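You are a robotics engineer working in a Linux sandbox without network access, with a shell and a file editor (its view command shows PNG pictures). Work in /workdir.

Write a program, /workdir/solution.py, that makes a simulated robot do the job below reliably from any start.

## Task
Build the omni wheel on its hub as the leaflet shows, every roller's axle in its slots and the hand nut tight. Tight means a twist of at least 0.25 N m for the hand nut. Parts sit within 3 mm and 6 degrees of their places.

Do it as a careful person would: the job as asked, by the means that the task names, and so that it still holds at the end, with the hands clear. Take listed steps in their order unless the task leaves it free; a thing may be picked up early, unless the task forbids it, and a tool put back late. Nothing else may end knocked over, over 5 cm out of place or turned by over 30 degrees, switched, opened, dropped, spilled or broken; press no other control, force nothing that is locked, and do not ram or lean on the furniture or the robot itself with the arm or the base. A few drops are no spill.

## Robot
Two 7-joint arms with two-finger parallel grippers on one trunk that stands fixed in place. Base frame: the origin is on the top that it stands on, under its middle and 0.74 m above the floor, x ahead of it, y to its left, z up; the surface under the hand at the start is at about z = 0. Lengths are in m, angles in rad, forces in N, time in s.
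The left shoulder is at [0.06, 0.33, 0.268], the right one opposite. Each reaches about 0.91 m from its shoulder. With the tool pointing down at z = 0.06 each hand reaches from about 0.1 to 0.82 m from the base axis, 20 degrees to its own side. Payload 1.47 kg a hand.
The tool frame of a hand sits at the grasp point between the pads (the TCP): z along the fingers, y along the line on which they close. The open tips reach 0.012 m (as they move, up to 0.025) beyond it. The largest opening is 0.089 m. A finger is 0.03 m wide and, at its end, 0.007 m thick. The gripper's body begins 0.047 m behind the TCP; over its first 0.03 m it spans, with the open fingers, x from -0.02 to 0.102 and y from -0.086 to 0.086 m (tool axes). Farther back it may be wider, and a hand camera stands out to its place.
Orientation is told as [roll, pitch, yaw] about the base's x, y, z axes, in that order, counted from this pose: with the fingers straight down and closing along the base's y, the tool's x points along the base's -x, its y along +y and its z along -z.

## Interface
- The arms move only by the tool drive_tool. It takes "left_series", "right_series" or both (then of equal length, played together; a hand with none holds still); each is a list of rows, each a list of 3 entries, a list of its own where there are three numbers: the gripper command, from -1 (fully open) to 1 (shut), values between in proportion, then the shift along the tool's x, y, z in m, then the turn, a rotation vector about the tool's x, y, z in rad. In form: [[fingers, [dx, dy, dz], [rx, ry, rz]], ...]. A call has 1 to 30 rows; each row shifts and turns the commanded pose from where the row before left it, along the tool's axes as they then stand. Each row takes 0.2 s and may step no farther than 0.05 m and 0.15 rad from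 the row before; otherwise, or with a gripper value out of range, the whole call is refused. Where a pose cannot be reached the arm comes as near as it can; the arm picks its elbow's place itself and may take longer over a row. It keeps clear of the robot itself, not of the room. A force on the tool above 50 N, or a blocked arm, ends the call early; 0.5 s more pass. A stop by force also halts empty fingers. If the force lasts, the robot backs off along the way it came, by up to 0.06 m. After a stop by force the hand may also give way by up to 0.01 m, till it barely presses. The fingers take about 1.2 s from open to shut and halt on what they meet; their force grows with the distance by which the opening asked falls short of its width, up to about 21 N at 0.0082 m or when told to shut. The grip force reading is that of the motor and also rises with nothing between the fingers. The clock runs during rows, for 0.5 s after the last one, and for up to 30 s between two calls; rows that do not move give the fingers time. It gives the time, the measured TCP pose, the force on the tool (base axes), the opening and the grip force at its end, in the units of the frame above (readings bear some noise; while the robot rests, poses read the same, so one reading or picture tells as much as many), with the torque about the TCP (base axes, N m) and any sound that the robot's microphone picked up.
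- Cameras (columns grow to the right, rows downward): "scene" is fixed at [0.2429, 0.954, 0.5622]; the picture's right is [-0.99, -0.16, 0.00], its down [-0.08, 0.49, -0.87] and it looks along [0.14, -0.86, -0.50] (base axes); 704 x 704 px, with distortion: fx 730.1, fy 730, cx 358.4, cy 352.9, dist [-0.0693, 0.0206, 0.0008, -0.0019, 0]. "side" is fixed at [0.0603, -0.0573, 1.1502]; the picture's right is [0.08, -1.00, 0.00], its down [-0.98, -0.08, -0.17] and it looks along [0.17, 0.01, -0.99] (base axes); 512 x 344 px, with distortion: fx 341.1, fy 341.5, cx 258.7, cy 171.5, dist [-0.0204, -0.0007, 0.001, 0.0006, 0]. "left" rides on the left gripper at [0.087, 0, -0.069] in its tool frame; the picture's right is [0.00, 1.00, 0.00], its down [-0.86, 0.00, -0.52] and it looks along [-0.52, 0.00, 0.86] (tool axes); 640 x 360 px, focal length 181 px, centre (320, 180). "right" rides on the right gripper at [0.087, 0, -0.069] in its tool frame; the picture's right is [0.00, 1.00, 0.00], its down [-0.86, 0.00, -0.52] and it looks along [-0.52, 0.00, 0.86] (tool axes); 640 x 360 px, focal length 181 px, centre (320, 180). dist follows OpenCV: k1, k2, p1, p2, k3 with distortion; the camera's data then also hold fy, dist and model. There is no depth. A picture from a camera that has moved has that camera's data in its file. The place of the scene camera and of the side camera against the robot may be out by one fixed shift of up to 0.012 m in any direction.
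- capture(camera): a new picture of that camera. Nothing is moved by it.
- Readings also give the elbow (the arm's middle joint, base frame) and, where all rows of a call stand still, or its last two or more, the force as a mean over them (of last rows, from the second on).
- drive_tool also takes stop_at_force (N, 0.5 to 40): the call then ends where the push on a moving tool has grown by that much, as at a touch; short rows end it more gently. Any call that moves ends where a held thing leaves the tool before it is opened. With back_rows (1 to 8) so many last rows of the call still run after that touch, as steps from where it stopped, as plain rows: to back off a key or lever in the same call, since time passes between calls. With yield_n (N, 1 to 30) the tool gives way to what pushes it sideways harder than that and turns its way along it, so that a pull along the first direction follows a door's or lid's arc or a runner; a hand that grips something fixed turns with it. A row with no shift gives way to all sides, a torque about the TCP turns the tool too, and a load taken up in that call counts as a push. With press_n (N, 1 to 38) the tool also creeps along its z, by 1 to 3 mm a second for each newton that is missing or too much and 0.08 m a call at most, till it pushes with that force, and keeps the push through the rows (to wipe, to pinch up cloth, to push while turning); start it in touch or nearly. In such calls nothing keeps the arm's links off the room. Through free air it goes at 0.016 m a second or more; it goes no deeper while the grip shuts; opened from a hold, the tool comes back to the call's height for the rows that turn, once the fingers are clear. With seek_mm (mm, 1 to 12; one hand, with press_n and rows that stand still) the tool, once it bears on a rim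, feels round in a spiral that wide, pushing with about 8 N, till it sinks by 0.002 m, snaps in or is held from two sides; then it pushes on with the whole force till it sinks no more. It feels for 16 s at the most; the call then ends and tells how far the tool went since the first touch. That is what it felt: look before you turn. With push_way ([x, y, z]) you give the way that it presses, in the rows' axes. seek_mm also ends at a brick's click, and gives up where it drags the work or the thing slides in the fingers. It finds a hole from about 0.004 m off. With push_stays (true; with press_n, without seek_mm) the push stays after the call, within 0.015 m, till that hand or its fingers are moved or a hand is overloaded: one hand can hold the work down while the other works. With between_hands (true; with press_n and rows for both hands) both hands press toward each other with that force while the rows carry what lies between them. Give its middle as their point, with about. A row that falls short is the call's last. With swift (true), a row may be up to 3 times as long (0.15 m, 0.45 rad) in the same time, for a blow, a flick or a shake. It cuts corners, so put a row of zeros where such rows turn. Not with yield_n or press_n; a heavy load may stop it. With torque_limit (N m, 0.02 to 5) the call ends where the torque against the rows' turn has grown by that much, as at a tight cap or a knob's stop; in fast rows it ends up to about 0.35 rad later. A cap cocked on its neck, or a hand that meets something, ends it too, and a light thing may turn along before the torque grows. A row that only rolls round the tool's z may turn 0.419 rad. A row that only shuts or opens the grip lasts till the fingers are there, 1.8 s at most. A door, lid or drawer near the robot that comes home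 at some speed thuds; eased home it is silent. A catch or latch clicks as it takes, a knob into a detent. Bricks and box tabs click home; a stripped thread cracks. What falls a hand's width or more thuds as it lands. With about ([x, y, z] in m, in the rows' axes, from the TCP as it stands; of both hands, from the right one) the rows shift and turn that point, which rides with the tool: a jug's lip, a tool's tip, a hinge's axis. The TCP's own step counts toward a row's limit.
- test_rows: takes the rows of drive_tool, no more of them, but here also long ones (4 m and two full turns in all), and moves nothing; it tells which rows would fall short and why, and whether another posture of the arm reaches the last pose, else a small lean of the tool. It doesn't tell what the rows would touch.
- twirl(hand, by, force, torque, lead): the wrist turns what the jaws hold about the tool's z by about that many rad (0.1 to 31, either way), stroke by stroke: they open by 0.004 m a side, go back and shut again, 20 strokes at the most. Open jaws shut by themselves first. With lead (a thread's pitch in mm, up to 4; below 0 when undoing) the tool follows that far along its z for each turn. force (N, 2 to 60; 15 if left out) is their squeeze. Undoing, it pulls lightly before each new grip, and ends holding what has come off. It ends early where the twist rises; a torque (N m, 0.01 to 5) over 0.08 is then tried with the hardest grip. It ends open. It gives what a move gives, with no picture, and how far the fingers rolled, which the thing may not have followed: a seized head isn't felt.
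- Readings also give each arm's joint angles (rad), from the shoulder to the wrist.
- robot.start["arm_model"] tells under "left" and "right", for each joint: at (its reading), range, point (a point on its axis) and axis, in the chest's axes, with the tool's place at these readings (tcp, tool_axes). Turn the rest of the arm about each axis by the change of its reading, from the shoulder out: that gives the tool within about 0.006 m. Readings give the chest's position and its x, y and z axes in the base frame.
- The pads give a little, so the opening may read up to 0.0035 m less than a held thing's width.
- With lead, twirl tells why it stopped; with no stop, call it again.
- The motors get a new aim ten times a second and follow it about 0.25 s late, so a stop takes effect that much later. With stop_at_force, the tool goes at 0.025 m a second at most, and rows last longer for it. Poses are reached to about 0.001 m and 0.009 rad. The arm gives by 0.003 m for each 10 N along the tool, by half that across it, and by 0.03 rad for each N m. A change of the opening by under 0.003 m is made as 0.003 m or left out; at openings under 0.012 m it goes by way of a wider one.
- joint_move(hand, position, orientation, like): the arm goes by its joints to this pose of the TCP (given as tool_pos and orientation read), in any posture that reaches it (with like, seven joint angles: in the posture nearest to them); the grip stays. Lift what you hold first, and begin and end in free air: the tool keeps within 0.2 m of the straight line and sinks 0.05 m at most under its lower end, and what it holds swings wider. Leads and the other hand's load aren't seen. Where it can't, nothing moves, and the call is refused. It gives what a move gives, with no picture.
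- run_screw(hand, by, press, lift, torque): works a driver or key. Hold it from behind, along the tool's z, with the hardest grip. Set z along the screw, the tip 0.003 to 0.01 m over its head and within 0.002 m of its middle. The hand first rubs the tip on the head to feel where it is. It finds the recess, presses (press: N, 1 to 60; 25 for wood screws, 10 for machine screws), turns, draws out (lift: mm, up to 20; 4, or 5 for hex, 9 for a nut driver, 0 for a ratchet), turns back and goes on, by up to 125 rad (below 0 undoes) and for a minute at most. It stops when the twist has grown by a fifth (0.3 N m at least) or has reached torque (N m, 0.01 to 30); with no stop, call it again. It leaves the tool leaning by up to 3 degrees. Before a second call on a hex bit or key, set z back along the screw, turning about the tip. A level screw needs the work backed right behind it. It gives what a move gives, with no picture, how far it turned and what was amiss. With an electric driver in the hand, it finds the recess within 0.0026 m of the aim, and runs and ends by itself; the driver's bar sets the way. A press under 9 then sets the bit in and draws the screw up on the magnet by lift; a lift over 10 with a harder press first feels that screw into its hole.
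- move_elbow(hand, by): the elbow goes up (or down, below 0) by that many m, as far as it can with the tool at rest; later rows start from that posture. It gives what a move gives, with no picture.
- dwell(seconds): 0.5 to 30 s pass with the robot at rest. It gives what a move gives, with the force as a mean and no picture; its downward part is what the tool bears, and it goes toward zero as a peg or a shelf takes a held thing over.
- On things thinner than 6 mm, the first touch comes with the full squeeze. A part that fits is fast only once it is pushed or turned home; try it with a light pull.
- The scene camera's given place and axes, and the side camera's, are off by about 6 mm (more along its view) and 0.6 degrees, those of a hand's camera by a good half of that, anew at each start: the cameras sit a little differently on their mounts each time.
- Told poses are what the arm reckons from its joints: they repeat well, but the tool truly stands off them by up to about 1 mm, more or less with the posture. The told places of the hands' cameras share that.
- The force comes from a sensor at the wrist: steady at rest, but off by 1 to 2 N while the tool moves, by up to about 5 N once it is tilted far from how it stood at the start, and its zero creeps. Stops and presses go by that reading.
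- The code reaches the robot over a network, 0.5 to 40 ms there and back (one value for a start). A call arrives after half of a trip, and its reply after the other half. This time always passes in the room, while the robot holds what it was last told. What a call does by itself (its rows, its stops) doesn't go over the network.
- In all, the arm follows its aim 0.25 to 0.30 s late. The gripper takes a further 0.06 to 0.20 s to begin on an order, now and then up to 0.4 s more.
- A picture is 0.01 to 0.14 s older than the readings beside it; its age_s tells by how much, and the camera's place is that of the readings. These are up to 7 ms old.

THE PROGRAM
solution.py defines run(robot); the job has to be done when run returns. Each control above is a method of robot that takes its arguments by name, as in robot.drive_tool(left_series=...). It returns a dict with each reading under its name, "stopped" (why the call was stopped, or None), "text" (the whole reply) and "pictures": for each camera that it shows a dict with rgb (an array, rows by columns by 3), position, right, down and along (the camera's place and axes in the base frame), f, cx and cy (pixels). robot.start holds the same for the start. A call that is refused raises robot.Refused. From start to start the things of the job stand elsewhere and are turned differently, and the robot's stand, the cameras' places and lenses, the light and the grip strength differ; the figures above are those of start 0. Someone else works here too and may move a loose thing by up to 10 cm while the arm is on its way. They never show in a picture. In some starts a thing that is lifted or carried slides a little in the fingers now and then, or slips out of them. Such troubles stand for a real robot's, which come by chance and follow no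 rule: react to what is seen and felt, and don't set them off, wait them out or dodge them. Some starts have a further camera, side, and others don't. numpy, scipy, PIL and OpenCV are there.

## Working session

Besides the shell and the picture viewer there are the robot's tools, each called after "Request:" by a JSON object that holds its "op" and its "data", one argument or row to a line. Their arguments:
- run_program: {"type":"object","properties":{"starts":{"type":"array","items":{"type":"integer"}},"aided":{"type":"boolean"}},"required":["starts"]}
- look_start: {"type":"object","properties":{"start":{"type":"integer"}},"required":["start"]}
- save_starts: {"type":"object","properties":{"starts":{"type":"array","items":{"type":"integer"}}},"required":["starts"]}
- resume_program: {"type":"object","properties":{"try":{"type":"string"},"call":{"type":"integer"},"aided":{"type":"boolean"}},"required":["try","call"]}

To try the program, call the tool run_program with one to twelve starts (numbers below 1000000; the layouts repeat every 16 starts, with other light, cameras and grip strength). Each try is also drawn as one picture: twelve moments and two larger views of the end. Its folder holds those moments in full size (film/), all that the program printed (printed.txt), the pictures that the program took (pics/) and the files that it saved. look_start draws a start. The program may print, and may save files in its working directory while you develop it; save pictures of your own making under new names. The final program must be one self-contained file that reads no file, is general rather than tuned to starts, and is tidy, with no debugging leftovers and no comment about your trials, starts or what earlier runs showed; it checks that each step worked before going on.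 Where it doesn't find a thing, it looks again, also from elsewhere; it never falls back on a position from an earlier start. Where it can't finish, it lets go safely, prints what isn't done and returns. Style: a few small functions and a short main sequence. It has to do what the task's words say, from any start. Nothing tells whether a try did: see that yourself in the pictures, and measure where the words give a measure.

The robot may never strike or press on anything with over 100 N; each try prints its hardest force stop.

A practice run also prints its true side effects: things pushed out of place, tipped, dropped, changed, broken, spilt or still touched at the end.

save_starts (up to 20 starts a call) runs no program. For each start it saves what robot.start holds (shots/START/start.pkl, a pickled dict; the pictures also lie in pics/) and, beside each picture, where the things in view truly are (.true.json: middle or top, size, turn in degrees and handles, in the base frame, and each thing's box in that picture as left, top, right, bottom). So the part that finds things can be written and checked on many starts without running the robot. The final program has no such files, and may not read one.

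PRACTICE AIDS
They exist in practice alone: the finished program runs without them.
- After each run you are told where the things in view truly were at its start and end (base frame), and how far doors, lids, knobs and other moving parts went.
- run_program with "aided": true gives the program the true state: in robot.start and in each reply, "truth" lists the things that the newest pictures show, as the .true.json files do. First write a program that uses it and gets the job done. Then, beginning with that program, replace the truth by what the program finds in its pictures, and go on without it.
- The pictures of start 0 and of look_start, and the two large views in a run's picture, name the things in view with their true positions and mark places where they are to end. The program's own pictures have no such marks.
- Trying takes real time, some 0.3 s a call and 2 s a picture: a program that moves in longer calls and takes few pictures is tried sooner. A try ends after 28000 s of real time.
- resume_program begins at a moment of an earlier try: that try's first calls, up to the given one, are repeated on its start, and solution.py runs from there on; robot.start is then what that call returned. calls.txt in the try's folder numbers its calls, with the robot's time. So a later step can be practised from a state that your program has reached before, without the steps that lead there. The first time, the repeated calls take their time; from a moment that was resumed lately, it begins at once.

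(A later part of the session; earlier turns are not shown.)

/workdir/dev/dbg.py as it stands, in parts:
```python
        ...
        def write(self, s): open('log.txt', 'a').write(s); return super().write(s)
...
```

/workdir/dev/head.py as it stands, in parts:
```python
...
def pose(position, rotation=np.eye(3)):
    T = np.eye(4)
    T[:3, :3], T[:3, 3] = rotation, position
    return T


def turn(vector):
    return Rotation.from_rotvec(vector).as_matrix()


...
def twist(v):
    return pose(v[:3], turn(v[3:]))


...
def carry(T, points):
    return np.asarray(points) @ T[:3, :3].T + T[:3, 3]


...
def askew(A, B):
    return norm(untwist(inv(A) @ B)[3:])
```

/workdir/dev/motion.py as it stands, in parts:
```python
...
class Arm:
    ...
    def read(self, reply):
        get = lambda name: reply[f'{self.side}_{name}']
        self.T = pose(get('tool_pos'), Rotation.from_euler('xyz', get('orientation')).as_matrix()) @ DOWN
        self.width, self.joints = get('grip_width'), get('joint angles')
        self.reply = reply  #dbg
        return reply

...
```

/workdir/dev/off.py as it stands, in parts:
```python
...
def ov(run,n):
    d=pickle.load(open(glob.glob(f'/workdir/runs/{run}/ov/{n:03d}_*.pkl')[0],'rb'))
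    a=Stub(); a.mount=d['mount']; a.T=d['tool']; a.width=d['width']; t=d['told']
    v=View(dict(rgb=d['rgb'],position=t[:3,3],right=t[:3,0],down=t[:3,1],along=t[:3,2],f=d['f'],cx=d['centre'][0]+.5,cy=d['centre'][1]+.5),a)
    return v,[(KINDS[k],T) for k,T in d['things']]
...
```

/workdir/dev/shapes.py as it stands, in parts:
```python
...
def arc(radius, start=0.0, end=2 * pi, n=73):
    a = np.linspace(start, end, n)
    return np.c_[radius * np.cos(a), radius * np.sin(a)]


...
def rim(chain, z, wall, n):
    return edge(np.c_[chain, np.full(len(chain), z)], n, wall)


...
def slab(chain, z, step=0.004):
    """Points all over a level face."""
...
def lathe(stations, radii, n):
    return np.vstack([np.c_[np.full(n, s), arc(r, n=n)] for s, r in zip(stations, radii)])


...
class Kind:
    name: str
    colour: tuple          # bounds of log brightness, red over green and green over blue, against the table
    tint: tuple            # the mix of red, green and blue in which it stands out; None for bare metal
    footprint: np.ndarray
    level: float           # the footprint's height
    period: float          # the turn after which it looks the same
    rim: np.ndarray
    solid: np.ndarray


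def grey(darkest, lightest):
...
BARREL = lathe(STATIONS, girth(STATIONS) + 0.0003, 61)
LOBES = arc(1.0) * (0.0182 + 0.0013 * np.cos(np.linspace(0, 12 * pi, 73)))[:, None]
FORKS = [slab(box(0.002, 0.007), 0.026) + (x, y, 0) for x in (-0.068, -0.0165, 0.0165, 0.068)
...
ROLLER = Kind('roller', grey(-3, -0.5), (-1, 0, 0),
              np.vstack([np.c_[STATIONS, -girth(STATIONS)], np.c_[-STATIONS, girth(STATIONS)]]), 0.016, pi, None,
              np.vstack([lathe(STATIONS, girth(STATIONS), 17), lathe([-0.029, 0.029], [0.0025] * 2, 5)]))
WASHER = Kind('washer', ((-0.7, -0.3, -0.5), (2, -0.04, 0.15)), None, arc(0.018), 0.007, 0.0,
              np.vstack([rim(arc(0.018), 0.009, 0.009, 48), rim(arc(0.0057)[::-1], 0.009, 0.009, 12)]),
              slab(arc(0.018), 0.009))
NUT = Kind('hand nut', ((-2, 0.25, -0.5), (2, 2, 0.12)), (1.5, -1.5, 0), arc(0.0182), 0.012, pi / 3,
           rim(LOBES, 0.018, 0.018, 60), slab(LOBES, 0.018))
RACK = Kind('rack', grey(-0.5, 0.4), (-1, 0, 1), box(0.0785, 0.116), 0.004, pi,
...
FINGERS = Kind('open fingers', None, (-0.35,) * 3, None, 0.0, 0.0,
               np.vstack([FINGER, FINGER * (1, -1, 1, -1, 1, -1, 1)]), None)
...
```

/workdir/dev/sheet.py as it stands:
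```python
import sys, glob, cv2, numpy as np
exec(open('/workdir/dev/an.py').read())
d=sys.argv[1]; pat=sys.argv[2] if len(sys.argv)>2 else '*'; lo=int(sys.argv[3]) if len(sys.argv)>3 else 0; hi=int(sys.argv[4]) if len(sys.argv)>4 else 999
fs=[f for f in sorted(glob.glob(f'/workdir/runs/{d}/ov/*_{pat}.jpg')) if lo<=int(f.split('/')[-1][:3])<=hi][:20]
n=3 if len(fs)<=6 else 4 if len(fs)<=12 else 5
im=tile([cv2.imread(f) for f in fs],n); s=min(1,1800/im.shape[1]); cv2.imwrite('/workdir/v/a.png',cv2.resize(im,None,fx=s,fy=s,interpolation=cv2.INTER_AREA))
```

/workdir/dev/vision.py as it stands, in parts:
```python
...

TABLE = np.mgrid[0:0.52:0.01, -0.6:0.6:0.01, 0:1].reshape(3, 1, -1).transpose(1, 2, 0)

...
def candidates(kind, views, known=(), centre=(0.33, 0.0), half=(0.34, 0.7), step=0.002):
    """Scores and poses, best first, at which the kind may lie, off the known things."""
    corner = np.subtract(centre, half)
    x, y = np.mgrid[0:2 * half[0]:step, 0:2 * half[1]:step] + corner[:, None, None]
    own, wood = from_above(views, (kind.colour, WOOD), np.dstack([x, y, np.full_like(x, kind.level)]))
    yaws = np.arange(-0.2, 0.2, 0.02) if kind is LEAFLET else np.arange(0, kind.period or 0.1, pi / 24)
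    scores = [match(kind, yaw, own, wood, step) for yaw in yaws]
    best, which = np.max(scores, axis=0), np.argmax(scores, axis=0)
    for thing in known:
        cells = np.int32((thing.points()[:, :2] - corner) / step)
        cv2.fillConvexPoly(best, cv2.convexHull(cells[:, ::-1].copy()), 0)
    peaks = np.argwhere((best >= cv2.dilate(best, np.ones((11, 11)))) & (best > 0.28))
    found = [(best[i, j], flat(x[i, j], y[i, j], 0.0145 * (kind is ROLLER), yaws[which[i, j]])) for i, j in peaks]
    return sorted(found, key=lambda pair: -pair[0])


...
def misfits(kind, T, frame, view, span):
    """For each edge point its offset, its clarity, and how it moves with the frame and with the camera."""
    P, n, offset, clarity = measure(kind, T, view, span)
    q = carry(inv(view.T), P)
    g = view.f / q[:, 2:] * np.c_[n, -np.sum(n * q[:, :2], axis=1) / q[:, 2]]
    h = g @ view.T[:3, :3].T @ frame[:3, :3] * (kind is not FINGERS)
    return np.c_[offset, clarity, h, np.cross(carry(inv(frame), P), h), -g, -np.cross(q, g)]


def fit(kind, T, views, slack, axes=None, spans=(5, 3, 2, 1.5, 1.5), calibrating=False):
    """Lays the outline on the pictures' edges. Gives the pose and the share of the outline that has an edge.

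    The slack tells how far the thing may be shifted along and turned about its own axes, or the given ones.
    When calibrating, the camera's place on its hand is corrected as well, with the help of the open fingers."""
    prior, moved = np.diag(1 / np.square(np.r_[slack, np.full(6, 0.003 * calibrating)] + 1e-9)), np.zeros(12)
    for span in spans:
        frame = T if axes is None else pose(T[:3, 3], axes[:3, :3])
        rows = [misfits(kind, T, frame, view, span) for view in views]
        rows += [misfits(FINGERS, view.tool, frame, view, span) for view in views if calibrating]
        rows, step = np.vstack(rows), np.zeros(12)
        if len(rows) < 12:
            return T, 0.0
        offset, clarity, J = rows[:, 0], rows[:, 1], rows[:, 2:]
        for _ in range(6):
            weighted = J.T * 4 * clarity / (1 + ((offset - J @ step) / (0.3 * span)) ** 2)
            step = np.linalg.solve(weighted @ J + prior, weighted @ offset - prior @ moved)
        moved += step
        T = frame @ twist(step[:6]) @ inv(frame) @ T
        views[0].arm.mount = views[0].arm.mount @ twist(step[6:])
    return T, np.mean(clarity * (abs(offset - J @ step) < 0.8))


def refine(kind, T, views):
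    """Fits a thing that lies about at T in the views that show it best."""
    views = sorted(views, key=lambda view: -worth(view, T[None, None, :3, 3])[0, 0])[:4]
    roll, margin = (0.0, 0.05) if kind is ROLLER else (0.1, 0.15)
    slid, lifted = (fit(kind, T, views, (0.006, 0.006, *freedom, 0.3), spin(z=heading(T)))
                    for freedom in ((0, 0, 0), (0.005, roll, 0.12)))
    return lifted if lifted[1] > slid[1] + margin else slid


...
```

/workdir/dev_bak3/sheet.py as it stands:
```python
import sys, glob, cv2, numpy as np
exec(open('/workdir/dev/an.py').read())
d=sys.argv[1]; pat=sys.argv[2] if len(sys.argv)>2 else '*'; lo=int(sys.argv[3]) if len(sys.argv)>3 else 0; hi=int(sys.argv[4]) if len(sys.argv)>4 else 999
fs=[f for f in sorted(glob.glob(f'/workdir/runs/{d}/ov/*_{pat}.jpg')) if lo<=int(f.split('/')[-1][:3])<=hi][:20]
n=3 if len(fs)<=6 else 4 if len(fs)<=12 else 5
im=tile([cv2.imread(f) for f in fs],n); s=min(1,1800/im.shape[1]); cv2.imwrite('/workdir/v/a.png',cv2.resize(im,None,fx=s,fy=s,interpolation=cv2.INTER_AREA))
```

View /workdir/v/a.png

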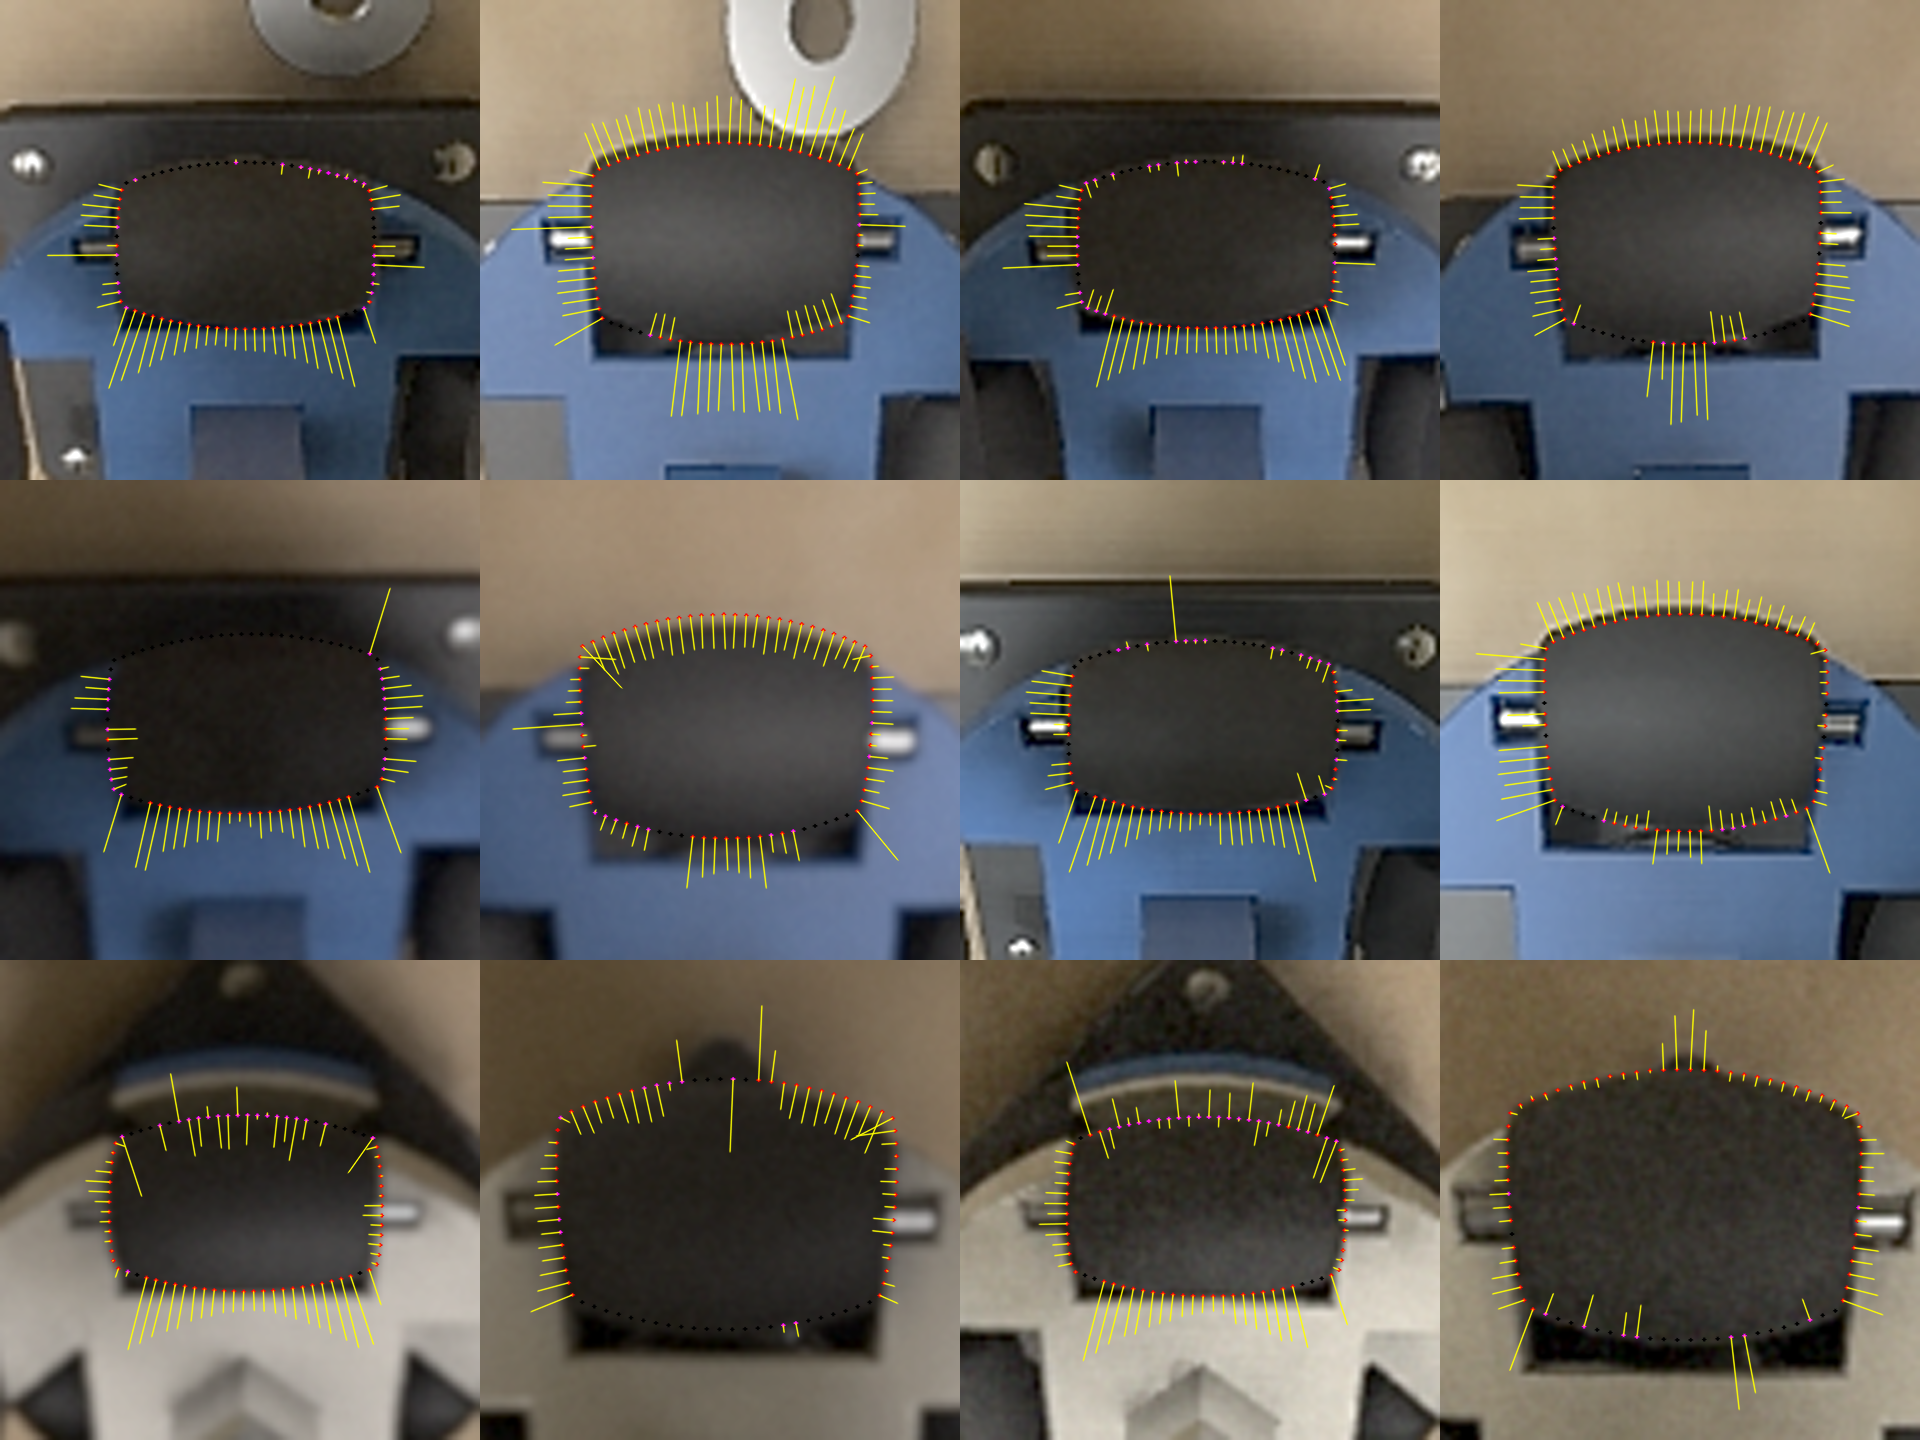

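```bash
cd /workdir && grep -A12 'double spider: the' runs/019_start10/log.txt | cut -c1-200; ls runs/019_start10/ov | grep jpg | sed -n 28,36p | tr '\n' ' '; python dev/sheet.py 019_start10 '*' 29 34; grep -n 'joint_move' runs/019_start3/calls.txt | tail -3; grep -B3 -A1 'out of reach' runs/019_start3/log.txt | head -12 | cut -c1-250;  grep -B7 'PLAN roller right 2.4 (390' runs/019_start3/log.txt | cut -c1-300
```

```text
double spider: the fingers met something
find double spider [(0.53, '(472.1 186.3 -0.0 y72)'), (0.08, '(467.9 219.3 -0.0 y31)')]
find top spider [(0.81, '(411.5 412.8 0.0 y71)'), (0.07, '(386.6 434.3 -0.0 y21)')]
find roller [(0.8, '(168.3 11.9 14.5 y32)'), (0.77, '(312.6 -352.4 16.2 y120)'), (0.69, '(217.8 -127.8 17.2 y167)'), (0.68, '(144.1 -192.7 17.0 y120)'), (0.09, '(343.4 72.1 14.5 y83)')]
find hand nut [(0.52, '(519.3 -14.9 -0.0 y35)')]
find washer [(0.62, '(313.6 132.3 0.0 y1)'), (0.2, '(107.4 -307.6 -2.6 y19)')]
test left (472.1 186.3 35.6 y-63) [ 0.44 -0.34  0.04  2.38 -0.   -0.    0.  ] every row is in reach
test left (294.7 50.6 90.8 y-135) [ 0.36 -0.87  0.09  1.66  0.    0.   -0.  ] every row is in reach
PLAN double spider left 2.4 (472.1 186.3 -0.0 y72) [ 0.    0.   -0.04  0.    0.   -0.79] 0.058 0.072 seat (294.7 50.6 45.2 y0) [ 0.44 -0.34  0.04  2.38 -0.   -0.    0.  ] [ 0.36 -0.87  0.08  1.66  0. 
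test left (444.6 239.7 190.0 y-63) [ 0.4  -0.23  0.19  2.28 -0.   -0.    0.  ] every row is in reach
again (472.5 185.8 -0.0 y73) [-0.42 -0.58 -0.   -0.   -0.    4.85] 0.9984
again (472.3 185.8 -0.0 y73) [-0.05  0.16 -0.   -0.    0.    1.47] 0.9023
grasp 0.058 0.058 (472.0 185.9 35.1 y-62) [-0.34  0.12 -0.46]
028_check.jpg 029_again.jpg 030_again.jpg 031_again.jpg 032_again.jpg 033_held.jpg 034_check.jpg 035_again.jpg 036_again.jpg 475:475 573.2 s joint_move
479:479 580.1 s joint_move
495:495 611.4 s joint_move
again (391.0 296.8 14.1 y133) [-0.98  0.18 -0.08 -6.9  -9.79 62.2 ] 1.0
again (391.0 296.5 14.1 y135) [-0.15  0.25  0.02 -5.02 -7.13 45.29] 0.9349
grasp 0.058 0.0576 (388.3 295.8 30.1 y46) [ 0.24 -0.16  0.68]
stopped right hand out of reach, approached as far as the arm can (260.1 256.7 177.9 y163) [0.3, 0.3, -0.5] 0.0576
roller: right hand out of reach, approached as far as the arm can
test right (200.2 39.9 40.5 y-30) [ 0.4   1.21  0.04  4.87  0.   -0.    0.  ] every row is in reach
--
again (201.3 42.6 14.5 y56) [-0.17 -0.96  0.    0.    0.   12.49] 0.9076
again (201.4 42.2 14.5 y56) [-0.33 -0.34 -0.    0.    0.    6.08] 0.8306
grasp 0.058 0.058 (201.4 42.2 30.1 y-33) [0.03 0.03 0.04]
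stopped right hand out of reach, approached as far as the arm can (239.3 207.3 174.8 y136) [0.0, 0.3, -0.1] 0.058
roller: right hand out of reach, approached as far as the arm can
grasp 0.058 0.058 (131.6 77.1 30.3 y34) [-0.09 -0.24  0.24]
in hand [ 0.37 -0.    0.51] [-9.76 -0.94 -5.95] 0.99 0.058
spider [  0.26  -0.69  -0.    -0.    -0.   -33.98] 0.5888
lowered 1.2385 [ 0.41  0.07 -1.24 -3.    2.    1.12]
check [-0.02  1.37] [12.97  0.21] 1.6422 0.605 261.5
test right (387.6 297.4 29.4 y40) [ 0.71  1.09  0.03  3.54  0.01 -0.19  0.  ] every row is in reach
test right (246.8 250.8 67.8 y180) [ 0.61  1.26  0.07  1.27  0.    0.   -0.  ] right hand would fall short: row 5, 6 (row 5: the arm would meet the other arm; short by 0.014 m and 0.349 rad; another posture of the arm reaches the last pose)
PLAN roller right 2.4 (390.5 297.7 14.1 y129) [ 0.    0.   -0.02  0.    0.   -1.57] 0.058 0.072 seat (246.8 250.8 42.2 y-90) [ 0.71  1.09  0.03  3.54  0.01 -0.19  0.  ] [ 0.61  1.26  0.06  1.27  0.    0.   -0.  ] 261.5
```

View /workdir/v/a.png

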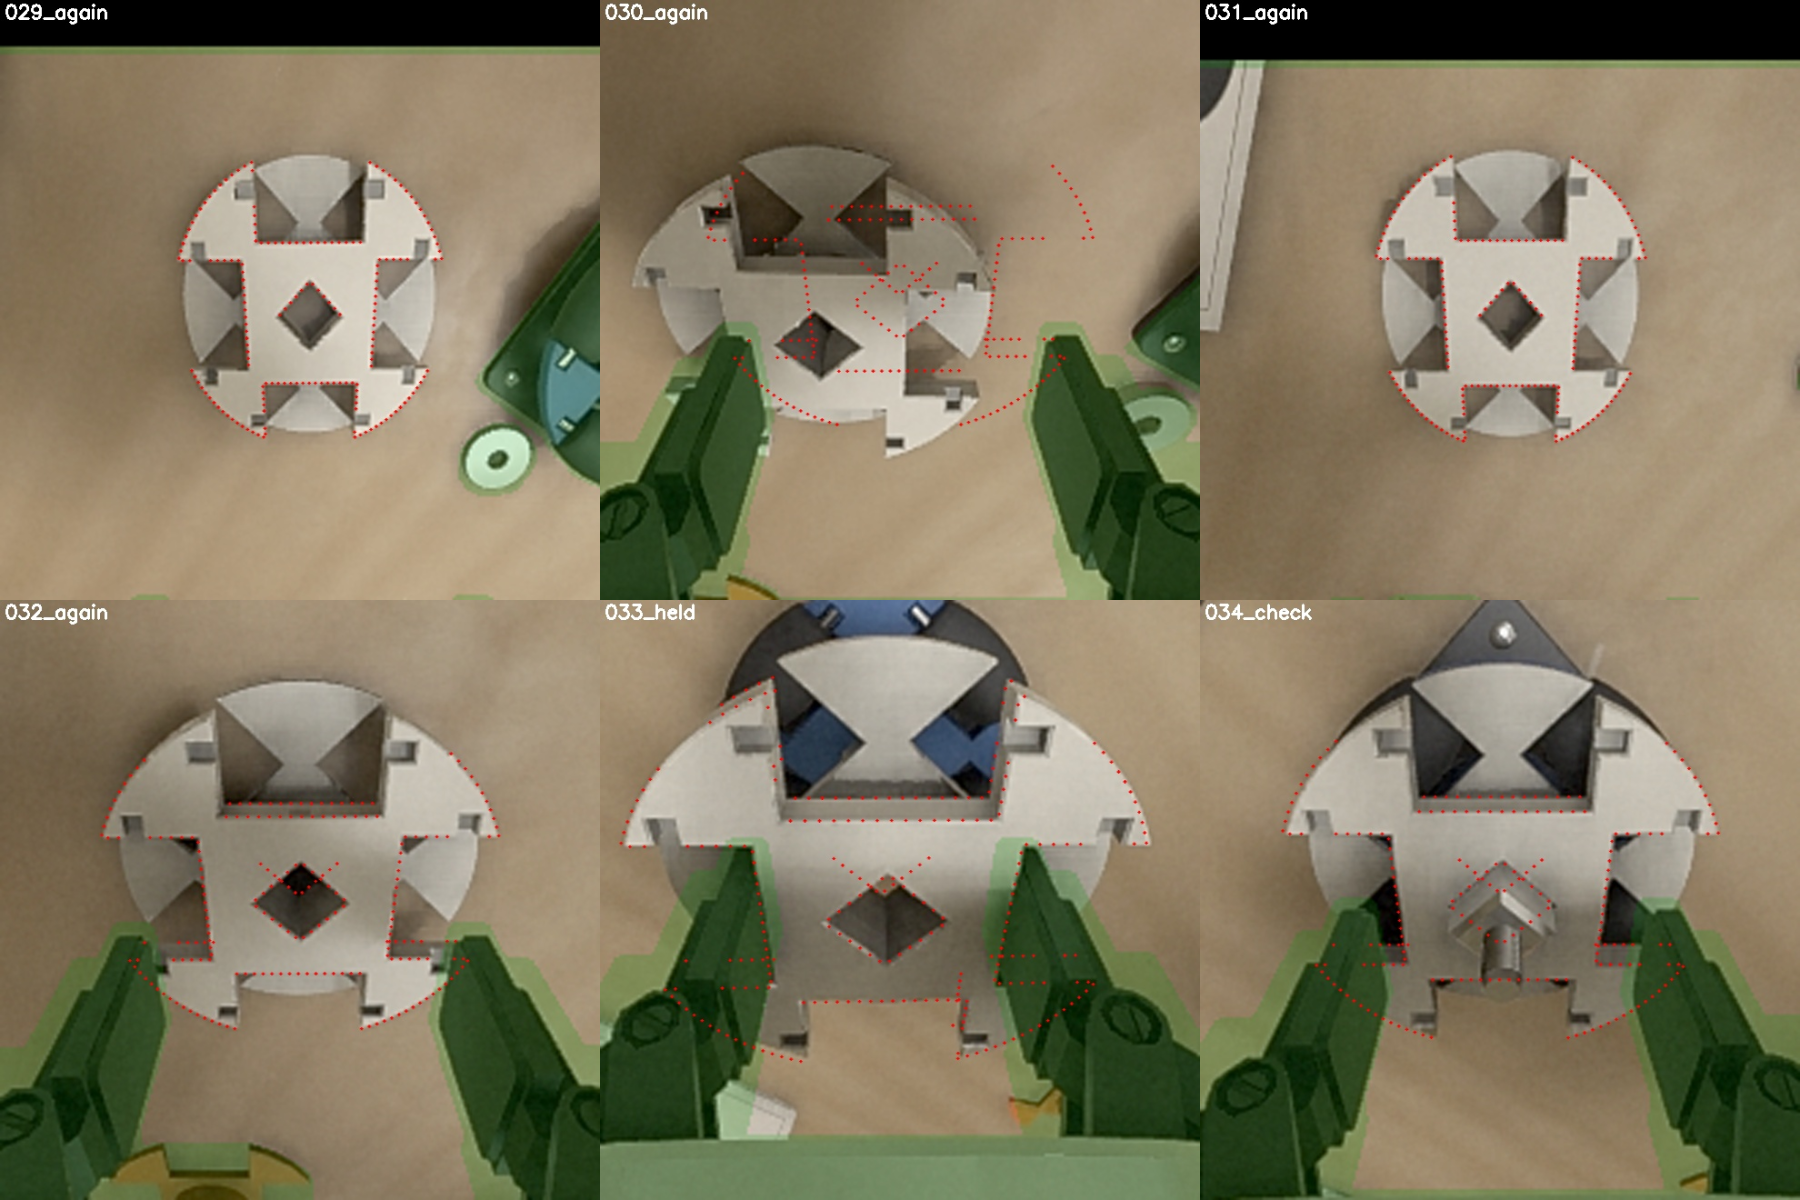

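```bash
cd /workdir
python - <<'EOF'
def rep(a, b):
    global s
    assert s.count(a) == 1, a
    s = s.replace(a, b)
def between(a, b, new):
    global s
    i, j = s.index(a), s.index(b)
    s = s[:i] + new + s[j:]
s = open('dev/shapes.py').read()
rep("(0.0182 + 0.0013 * np.cos", "(0.0179 + 0.0014 * np.cos")
rep("np.vstack([rim(arc(0.018), 0.009, 0.009, 48), rim(arc(0.0057)[::-1], 0.009, 0.009, 12)])", "np.vstack([rim(arc(0.0176), 0.009, 0.009, 48), rim(arc(0.0056)[::-1], 0.009, 0.0, 12)])")
rep("rim(LOBES, 0.018, 0.018, 60), slab(LOBES, 0.018))", "np.vstack([rim(LOBES, 0.0173, 0.0113, 60), rim(arc(0.005)[::-1], 0.0173, 0.0, 12)]), slab(LOBES, 0.018))")
open('dev/shapes.py', 'w').write(s)

s = open('dev/vision.py').read()
rep('''    """For each edge point its offset, its clarity, and how it moves with the frame and with the camera."""''',
    '''    """For each edge point its offset, its clarity, and how it moves with the frame, the camera and the blur."""''')
rep("-g, -np.cross(q, g)]", "-g, -np.cross(q, g),\n                 np.full(len(P), kind is not FINGERS)]")
rep("np.full(6, 0.003 * calibrating)] + 1e-9)), np.zeros(12)", "np.full(6, 0.003 * calibrating), BLUR] + 1e-9)), np.zeros(13)")
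rep("np.vstack(rows), np.zeros(12)", "np.vstack(rows), np.zeros(13)")
rep("        moved += step\n", "        moved[:12] += step[:12]\n")
rep("twist(step[6:])", "twist(step[6:12])")
rep("TABLE = np", "BLUR = 0.1      # pixels by which a soft picture may let a thing seem larger or smaller\nTABLE = np")
rep("    return lifted if lifted[1] > slid[1] + margin else slid", "    sunk = carry(lifted[0], kind.solid)[:, 2].mean() < kind.solid[:, 2].mean() + REST[kind] - 0.002\n    return lifted if lifted[1] > slid[1] + margin and not sunk else slid".replace("REST[kind]", "kind.rest").replace("carry(lifted[0], kind.solid)[:, 2].mean() < kind.solid[:, 2].mean() + ", "lifted[0][2, 3] < "))
rep("0.0145 * (kind is ROLLER)", "kind.rest")
open('dev/vision.py', 'w').write(s)

s = open('dev/shapes.py').read()
rep("    solid: np.ndarray\n", "    solid: np.ndarray\n    rest: float = 0.0      # the height of its frame when it lies on the table\n")
rep("lathe([-0.029, 0.029], [0.0025] * 2, 5)]))", "lathe([-0.029, 0.029], [0.0025] * 2, 5)]), 0.0145)")
open('dev/shapes.py', 'w').write(s)
EOF
cat > /tmp/t6.py <<'EOF'
exec(open('/workdir/dev/off.py').read())
import re
for BLUR in (1e-6,.05,.1,.3):
  print('BLUR',BLUR)
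  for r in ('019_start0','019_start10','019_start5'):
    out=[]
    logs=[l for l in open(f'runs/{r}/log.txt') if l.startswith('in hand')]
    for f,l in zip(sorted(glob.glob(f'runs/{r}/ov/*_held.pkl')),logs):
        v,t=ov(r,int(f.split('/')[-1][:3])); k,T=t[0]
        a,b=[np.array(x.split(),float)/1000 for x in re.findall(r'\[(.*?)\]',l)]
        H=inv(v.tool)@T; H0=pose(H[:3,3]-a,turn(-b)@H[:3,:3]); T0=v.tool@H0
        T1,sh=fit(k,T0,[v],(.0005,0,.003,.02,.03,.02),v.tool,(7,5,3,2,1.5))
        d=(inv(v.tool)@T1-H0)[:3,3]*1000
        out.append('%s %.1f,%.1f a%.0f s%.1f'%(k.name[:1],d[0],d[2],askew(T1,T0)*1000,sh))
    print(' | '.join(out))
EOF
python /tmp/t6.py
```

```text
BLUR 1e-06
l -0.6,0.3 a15 s0.8 | r 0.6,-1.3 a26 s0.9 | r 1.1,0.6 a35 s1.0 | r 1.1,-1.2 a9 s0.9 | r 1.0,-0.9 a25 s0.9 | d -1.3,1.8 a1 s0.7 | r 0.6,0.6 a30 s0.9 | r 0.2,-1.1 a11 s0.9 | r 0.6,-0.2 a14 s0.9 | r -0.4,0.8 a28 s0.8 | t -0.9,-0.8 a2 s0.7 | w -0.3,1.5 a27 s0.9 | h -0.3,-0.4 a14 s0.8
l 0.2,-0.3 a23 s0.7 | r 1.0,-1.4 a28 s0.9 | r 1.7,-0.7 a8 s1.0 | r 0.9,-1.3 a23 s0.8 | r 0.6,-0.3 a16 s0.9 | d 0.5,-0.5 a33 s0.6 | r 1.2,-0.3 a14 s0.9 | r -0.2,-0.2 a41 s0.7 | r 0.8,0.9 a16 s0.8 | r 1.1,-0.7 a22 s0.8 | t 0.2,0.1 a18 s0.7 | w -0.6,-0.6 a34 s0.8 | h -0.0,0.2 a41 s0.9
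l -0.2,1.2 a13 s0.5 | r -0.3,0.9 a23 s1.0 | r 0.1,0.9 a13 s0.9 | r -0.3,0.4 a35 s0.8 | r -1.2,2.5 a36 s0.9 | d -0.1,0.3 a11 s0.4 | r 0.2,0.5 a7 s0.9 | r -0.1,0.0 a17 s1.0 | r 0.1,0.6 a14 s0.9 | r 0.8,0.3 a11 s0.8 | t 0.5,-1.2 a5 s0.7 | w 0.2,0.6 a80 s0.6 | h 0.0,-0.9 a31 s0.8
BLUR 0.05
l -0.6,0.3 a14 s0.8 | r 0.6,-1.2 a27 s0.9 | r 1.0,0.6 a35 s1.0 | r 1.1,-1.2 a9 s0.9 | r 0.9,-0.8 a24 s0.9 | d -1.3,1.8 a1 s0.7 | r 0.6,0.6 a30 s0.9 | r 0.2,-1.1 a11 s0.9 | r 0.6,-0.2 a14 s0.9 | r -0.4,0.7 a29 s0.8 | t -0.9,-0.8 a3 s0.7 | w -0.3,1.4 a21 s0.8 | h -0.3,-0.4 a16 s0.8
l 0.2,-0.3 a23 s0.7 | r 0.9,-1.3 a27 s0.9 | r 1.6,-0.5 a6 s1.0 | r 0.8,-1.2 a23 s0.8 | r 0.5,-0.2 a16 s0.9 | d 0.5,-0.5 a33 s0.6 | r 1.1,-0.2 a13 s0.9 | r -0.1,-0.2 a41 s0.7 | r 0.8,0.9 a16 s0.8 | r 1.0,-0.6 a22 s0.8 | t 0.2,-0.0 a19 s0.7 | w -0.5,-0.7 a33 s0.8 | h -0.0,0.2 a39 s0.9
l -0.2,1.2 a13 s0.5 | r -0.3,1.0 a21 s1.0 | r 0.1,0.9 a10 s0.9 | r -0.3,0.4 a31 s0.8 | r -1.1,2.4 a38 s0.9 | d -0.1,0.3 a9 s0.4 | r 0.3,0.5 a10 s0.9 | r -0.1,-0.0 a14 s0.9 | r 0.1,0.6 a10 s0.9 | r 0.7,0.3 a11 s0.8 | t 0.6,-1.2 a4 s0.7 | w 0.2,0.6 a82 s0.6 | h 0.0,-0.9 a32 s0.8
BLUR 0.1
l -0.6,0.3 a16 s0.8 | r 0.5,-1.1 a26 s0.9 | r 0.9,0.8 a35 s1.0 | r 1.0,-1.0 a11 s0.9 | r 0.8,-0.7 a26 s0.9 | d -1.3,1.8 a2 s0.7 | r 0.5,0.8 a30 s0.9 | r 0.2,-1.1 a10 s0.9 | r 0.5,-0.1 a14 s0.9 | r -0.3,0.7 a29 s0.8 | t -0.9,-0.9 a2 s0.7 | w -0.3,1.4 a26 s0.9 | h -0.2,-0.4 a19 s0.9
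l 0.2,-0.3 a24 s0.7 | r 0.7,-1.0 a26 s0.9 | r 1.3,-0.2 a6 s1.0 | r 0.8,-1.2 a25 s0.8 | r 0.4,-0.2 a16 s0.9 | d 0.5,-0.5 a34 s0.6 | r 0.9,-0.1 a13 s0.9 | r -0.1,-0.3 a41 s0.7 | r 0.7,1.1 a16 s0.8 | r 0.8,-0.3 a22 s0.8 | t 0.3,-0.1 a19 s0.6 | w -0.5,-0.8 a27 s0.8 | h -0.0,0.1 a42 s0.9
l -0.2,1.1 a13 s0.5 | r -0.2,0.9 a18 s1.0 | r 0.1,0.9 a10 s0.9 | r -0.2,0.3 a32 s0.8 | r -0.9,2.2 a38 s0.9 | d -0.1,0.3 a9 s0.4 | r 0.2,0.5 a9 s0.9 | r -0.1,-0.0 a17 s0.9 | r 0.2,0.5 a9 s0.9 | r 0.6,0.5 a10 s0.8 | t 0.7,-1.3 a5 s0.7 | w 0.2,0.5 a81 s0.6 | h -0.0,-0.9 a35 s0.8
BLUR 0.3
l -0.5,0.2 a15 s0.8 | r 0.2,-0.9 a26 s1.0 | r 0.5,1.2 a34 s1.0 | r 0.5,-0.5 a11 s0.9 | r 0.3,-0.2 a24 s1.0 | d -1.3,1.8 a2 s0.7 | r 0.2,1.1 a29 s0.9 | r 0.1,-1.1 a11 s0.9 | r 0.4,0.0 a14 s0.9 | r -0.2,0.5 a29 s0.8 | t -0.8,-0.9 a3 s0.7 | w -0.3,1.4 a35 s0.9 | h -0.2,-0.6 a23 s0.8
l 0.3,-0.3 a24 s0.7 | r 0.3,-0.6 a26 s0.9 | r 0.7,0.4 a7 s1.0 | r 0.4,-0.7 a27 s0.8 | r 0.2,0.1 a16 s0.9 | d 0.5,-0.5 a34 s0.6 | r 0.5,0.4 a13 s0.9 | r 0.1,-0.5 a39 s0.7 | r 0.3,1.4 a16 s0.8 | r 0.3,0.2 a21 s0.8 | t 0.6,-0.2 a22 s0.6 | w -0.2,-1.0 a20 s0.8 | h 0.1,-0.0 a35 s0.9
l -0.2,1.2 a14 s0.5 | r 0.1,0.6 a21 s1.0 | r 0.2,0.8 a14 s0.9 | r -0.0,0.1 a32 s0.8 | r -0.4,1.6 a39 s0.9 | d -0.2,0.4 a6 s0.4 | r 0.3,0.5 a10 s0.9 | r 0.1,-0.2 a15 s0.9 | r 0.3,0.3 a13 s0.8 | r 0.3,0.8 a11 s0.8 | t 0.7,-1.5 a6 s0.7 | w 0.1,0.7 a76 s0.7 | h -0.0,-0.8 a52 s0.9
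```

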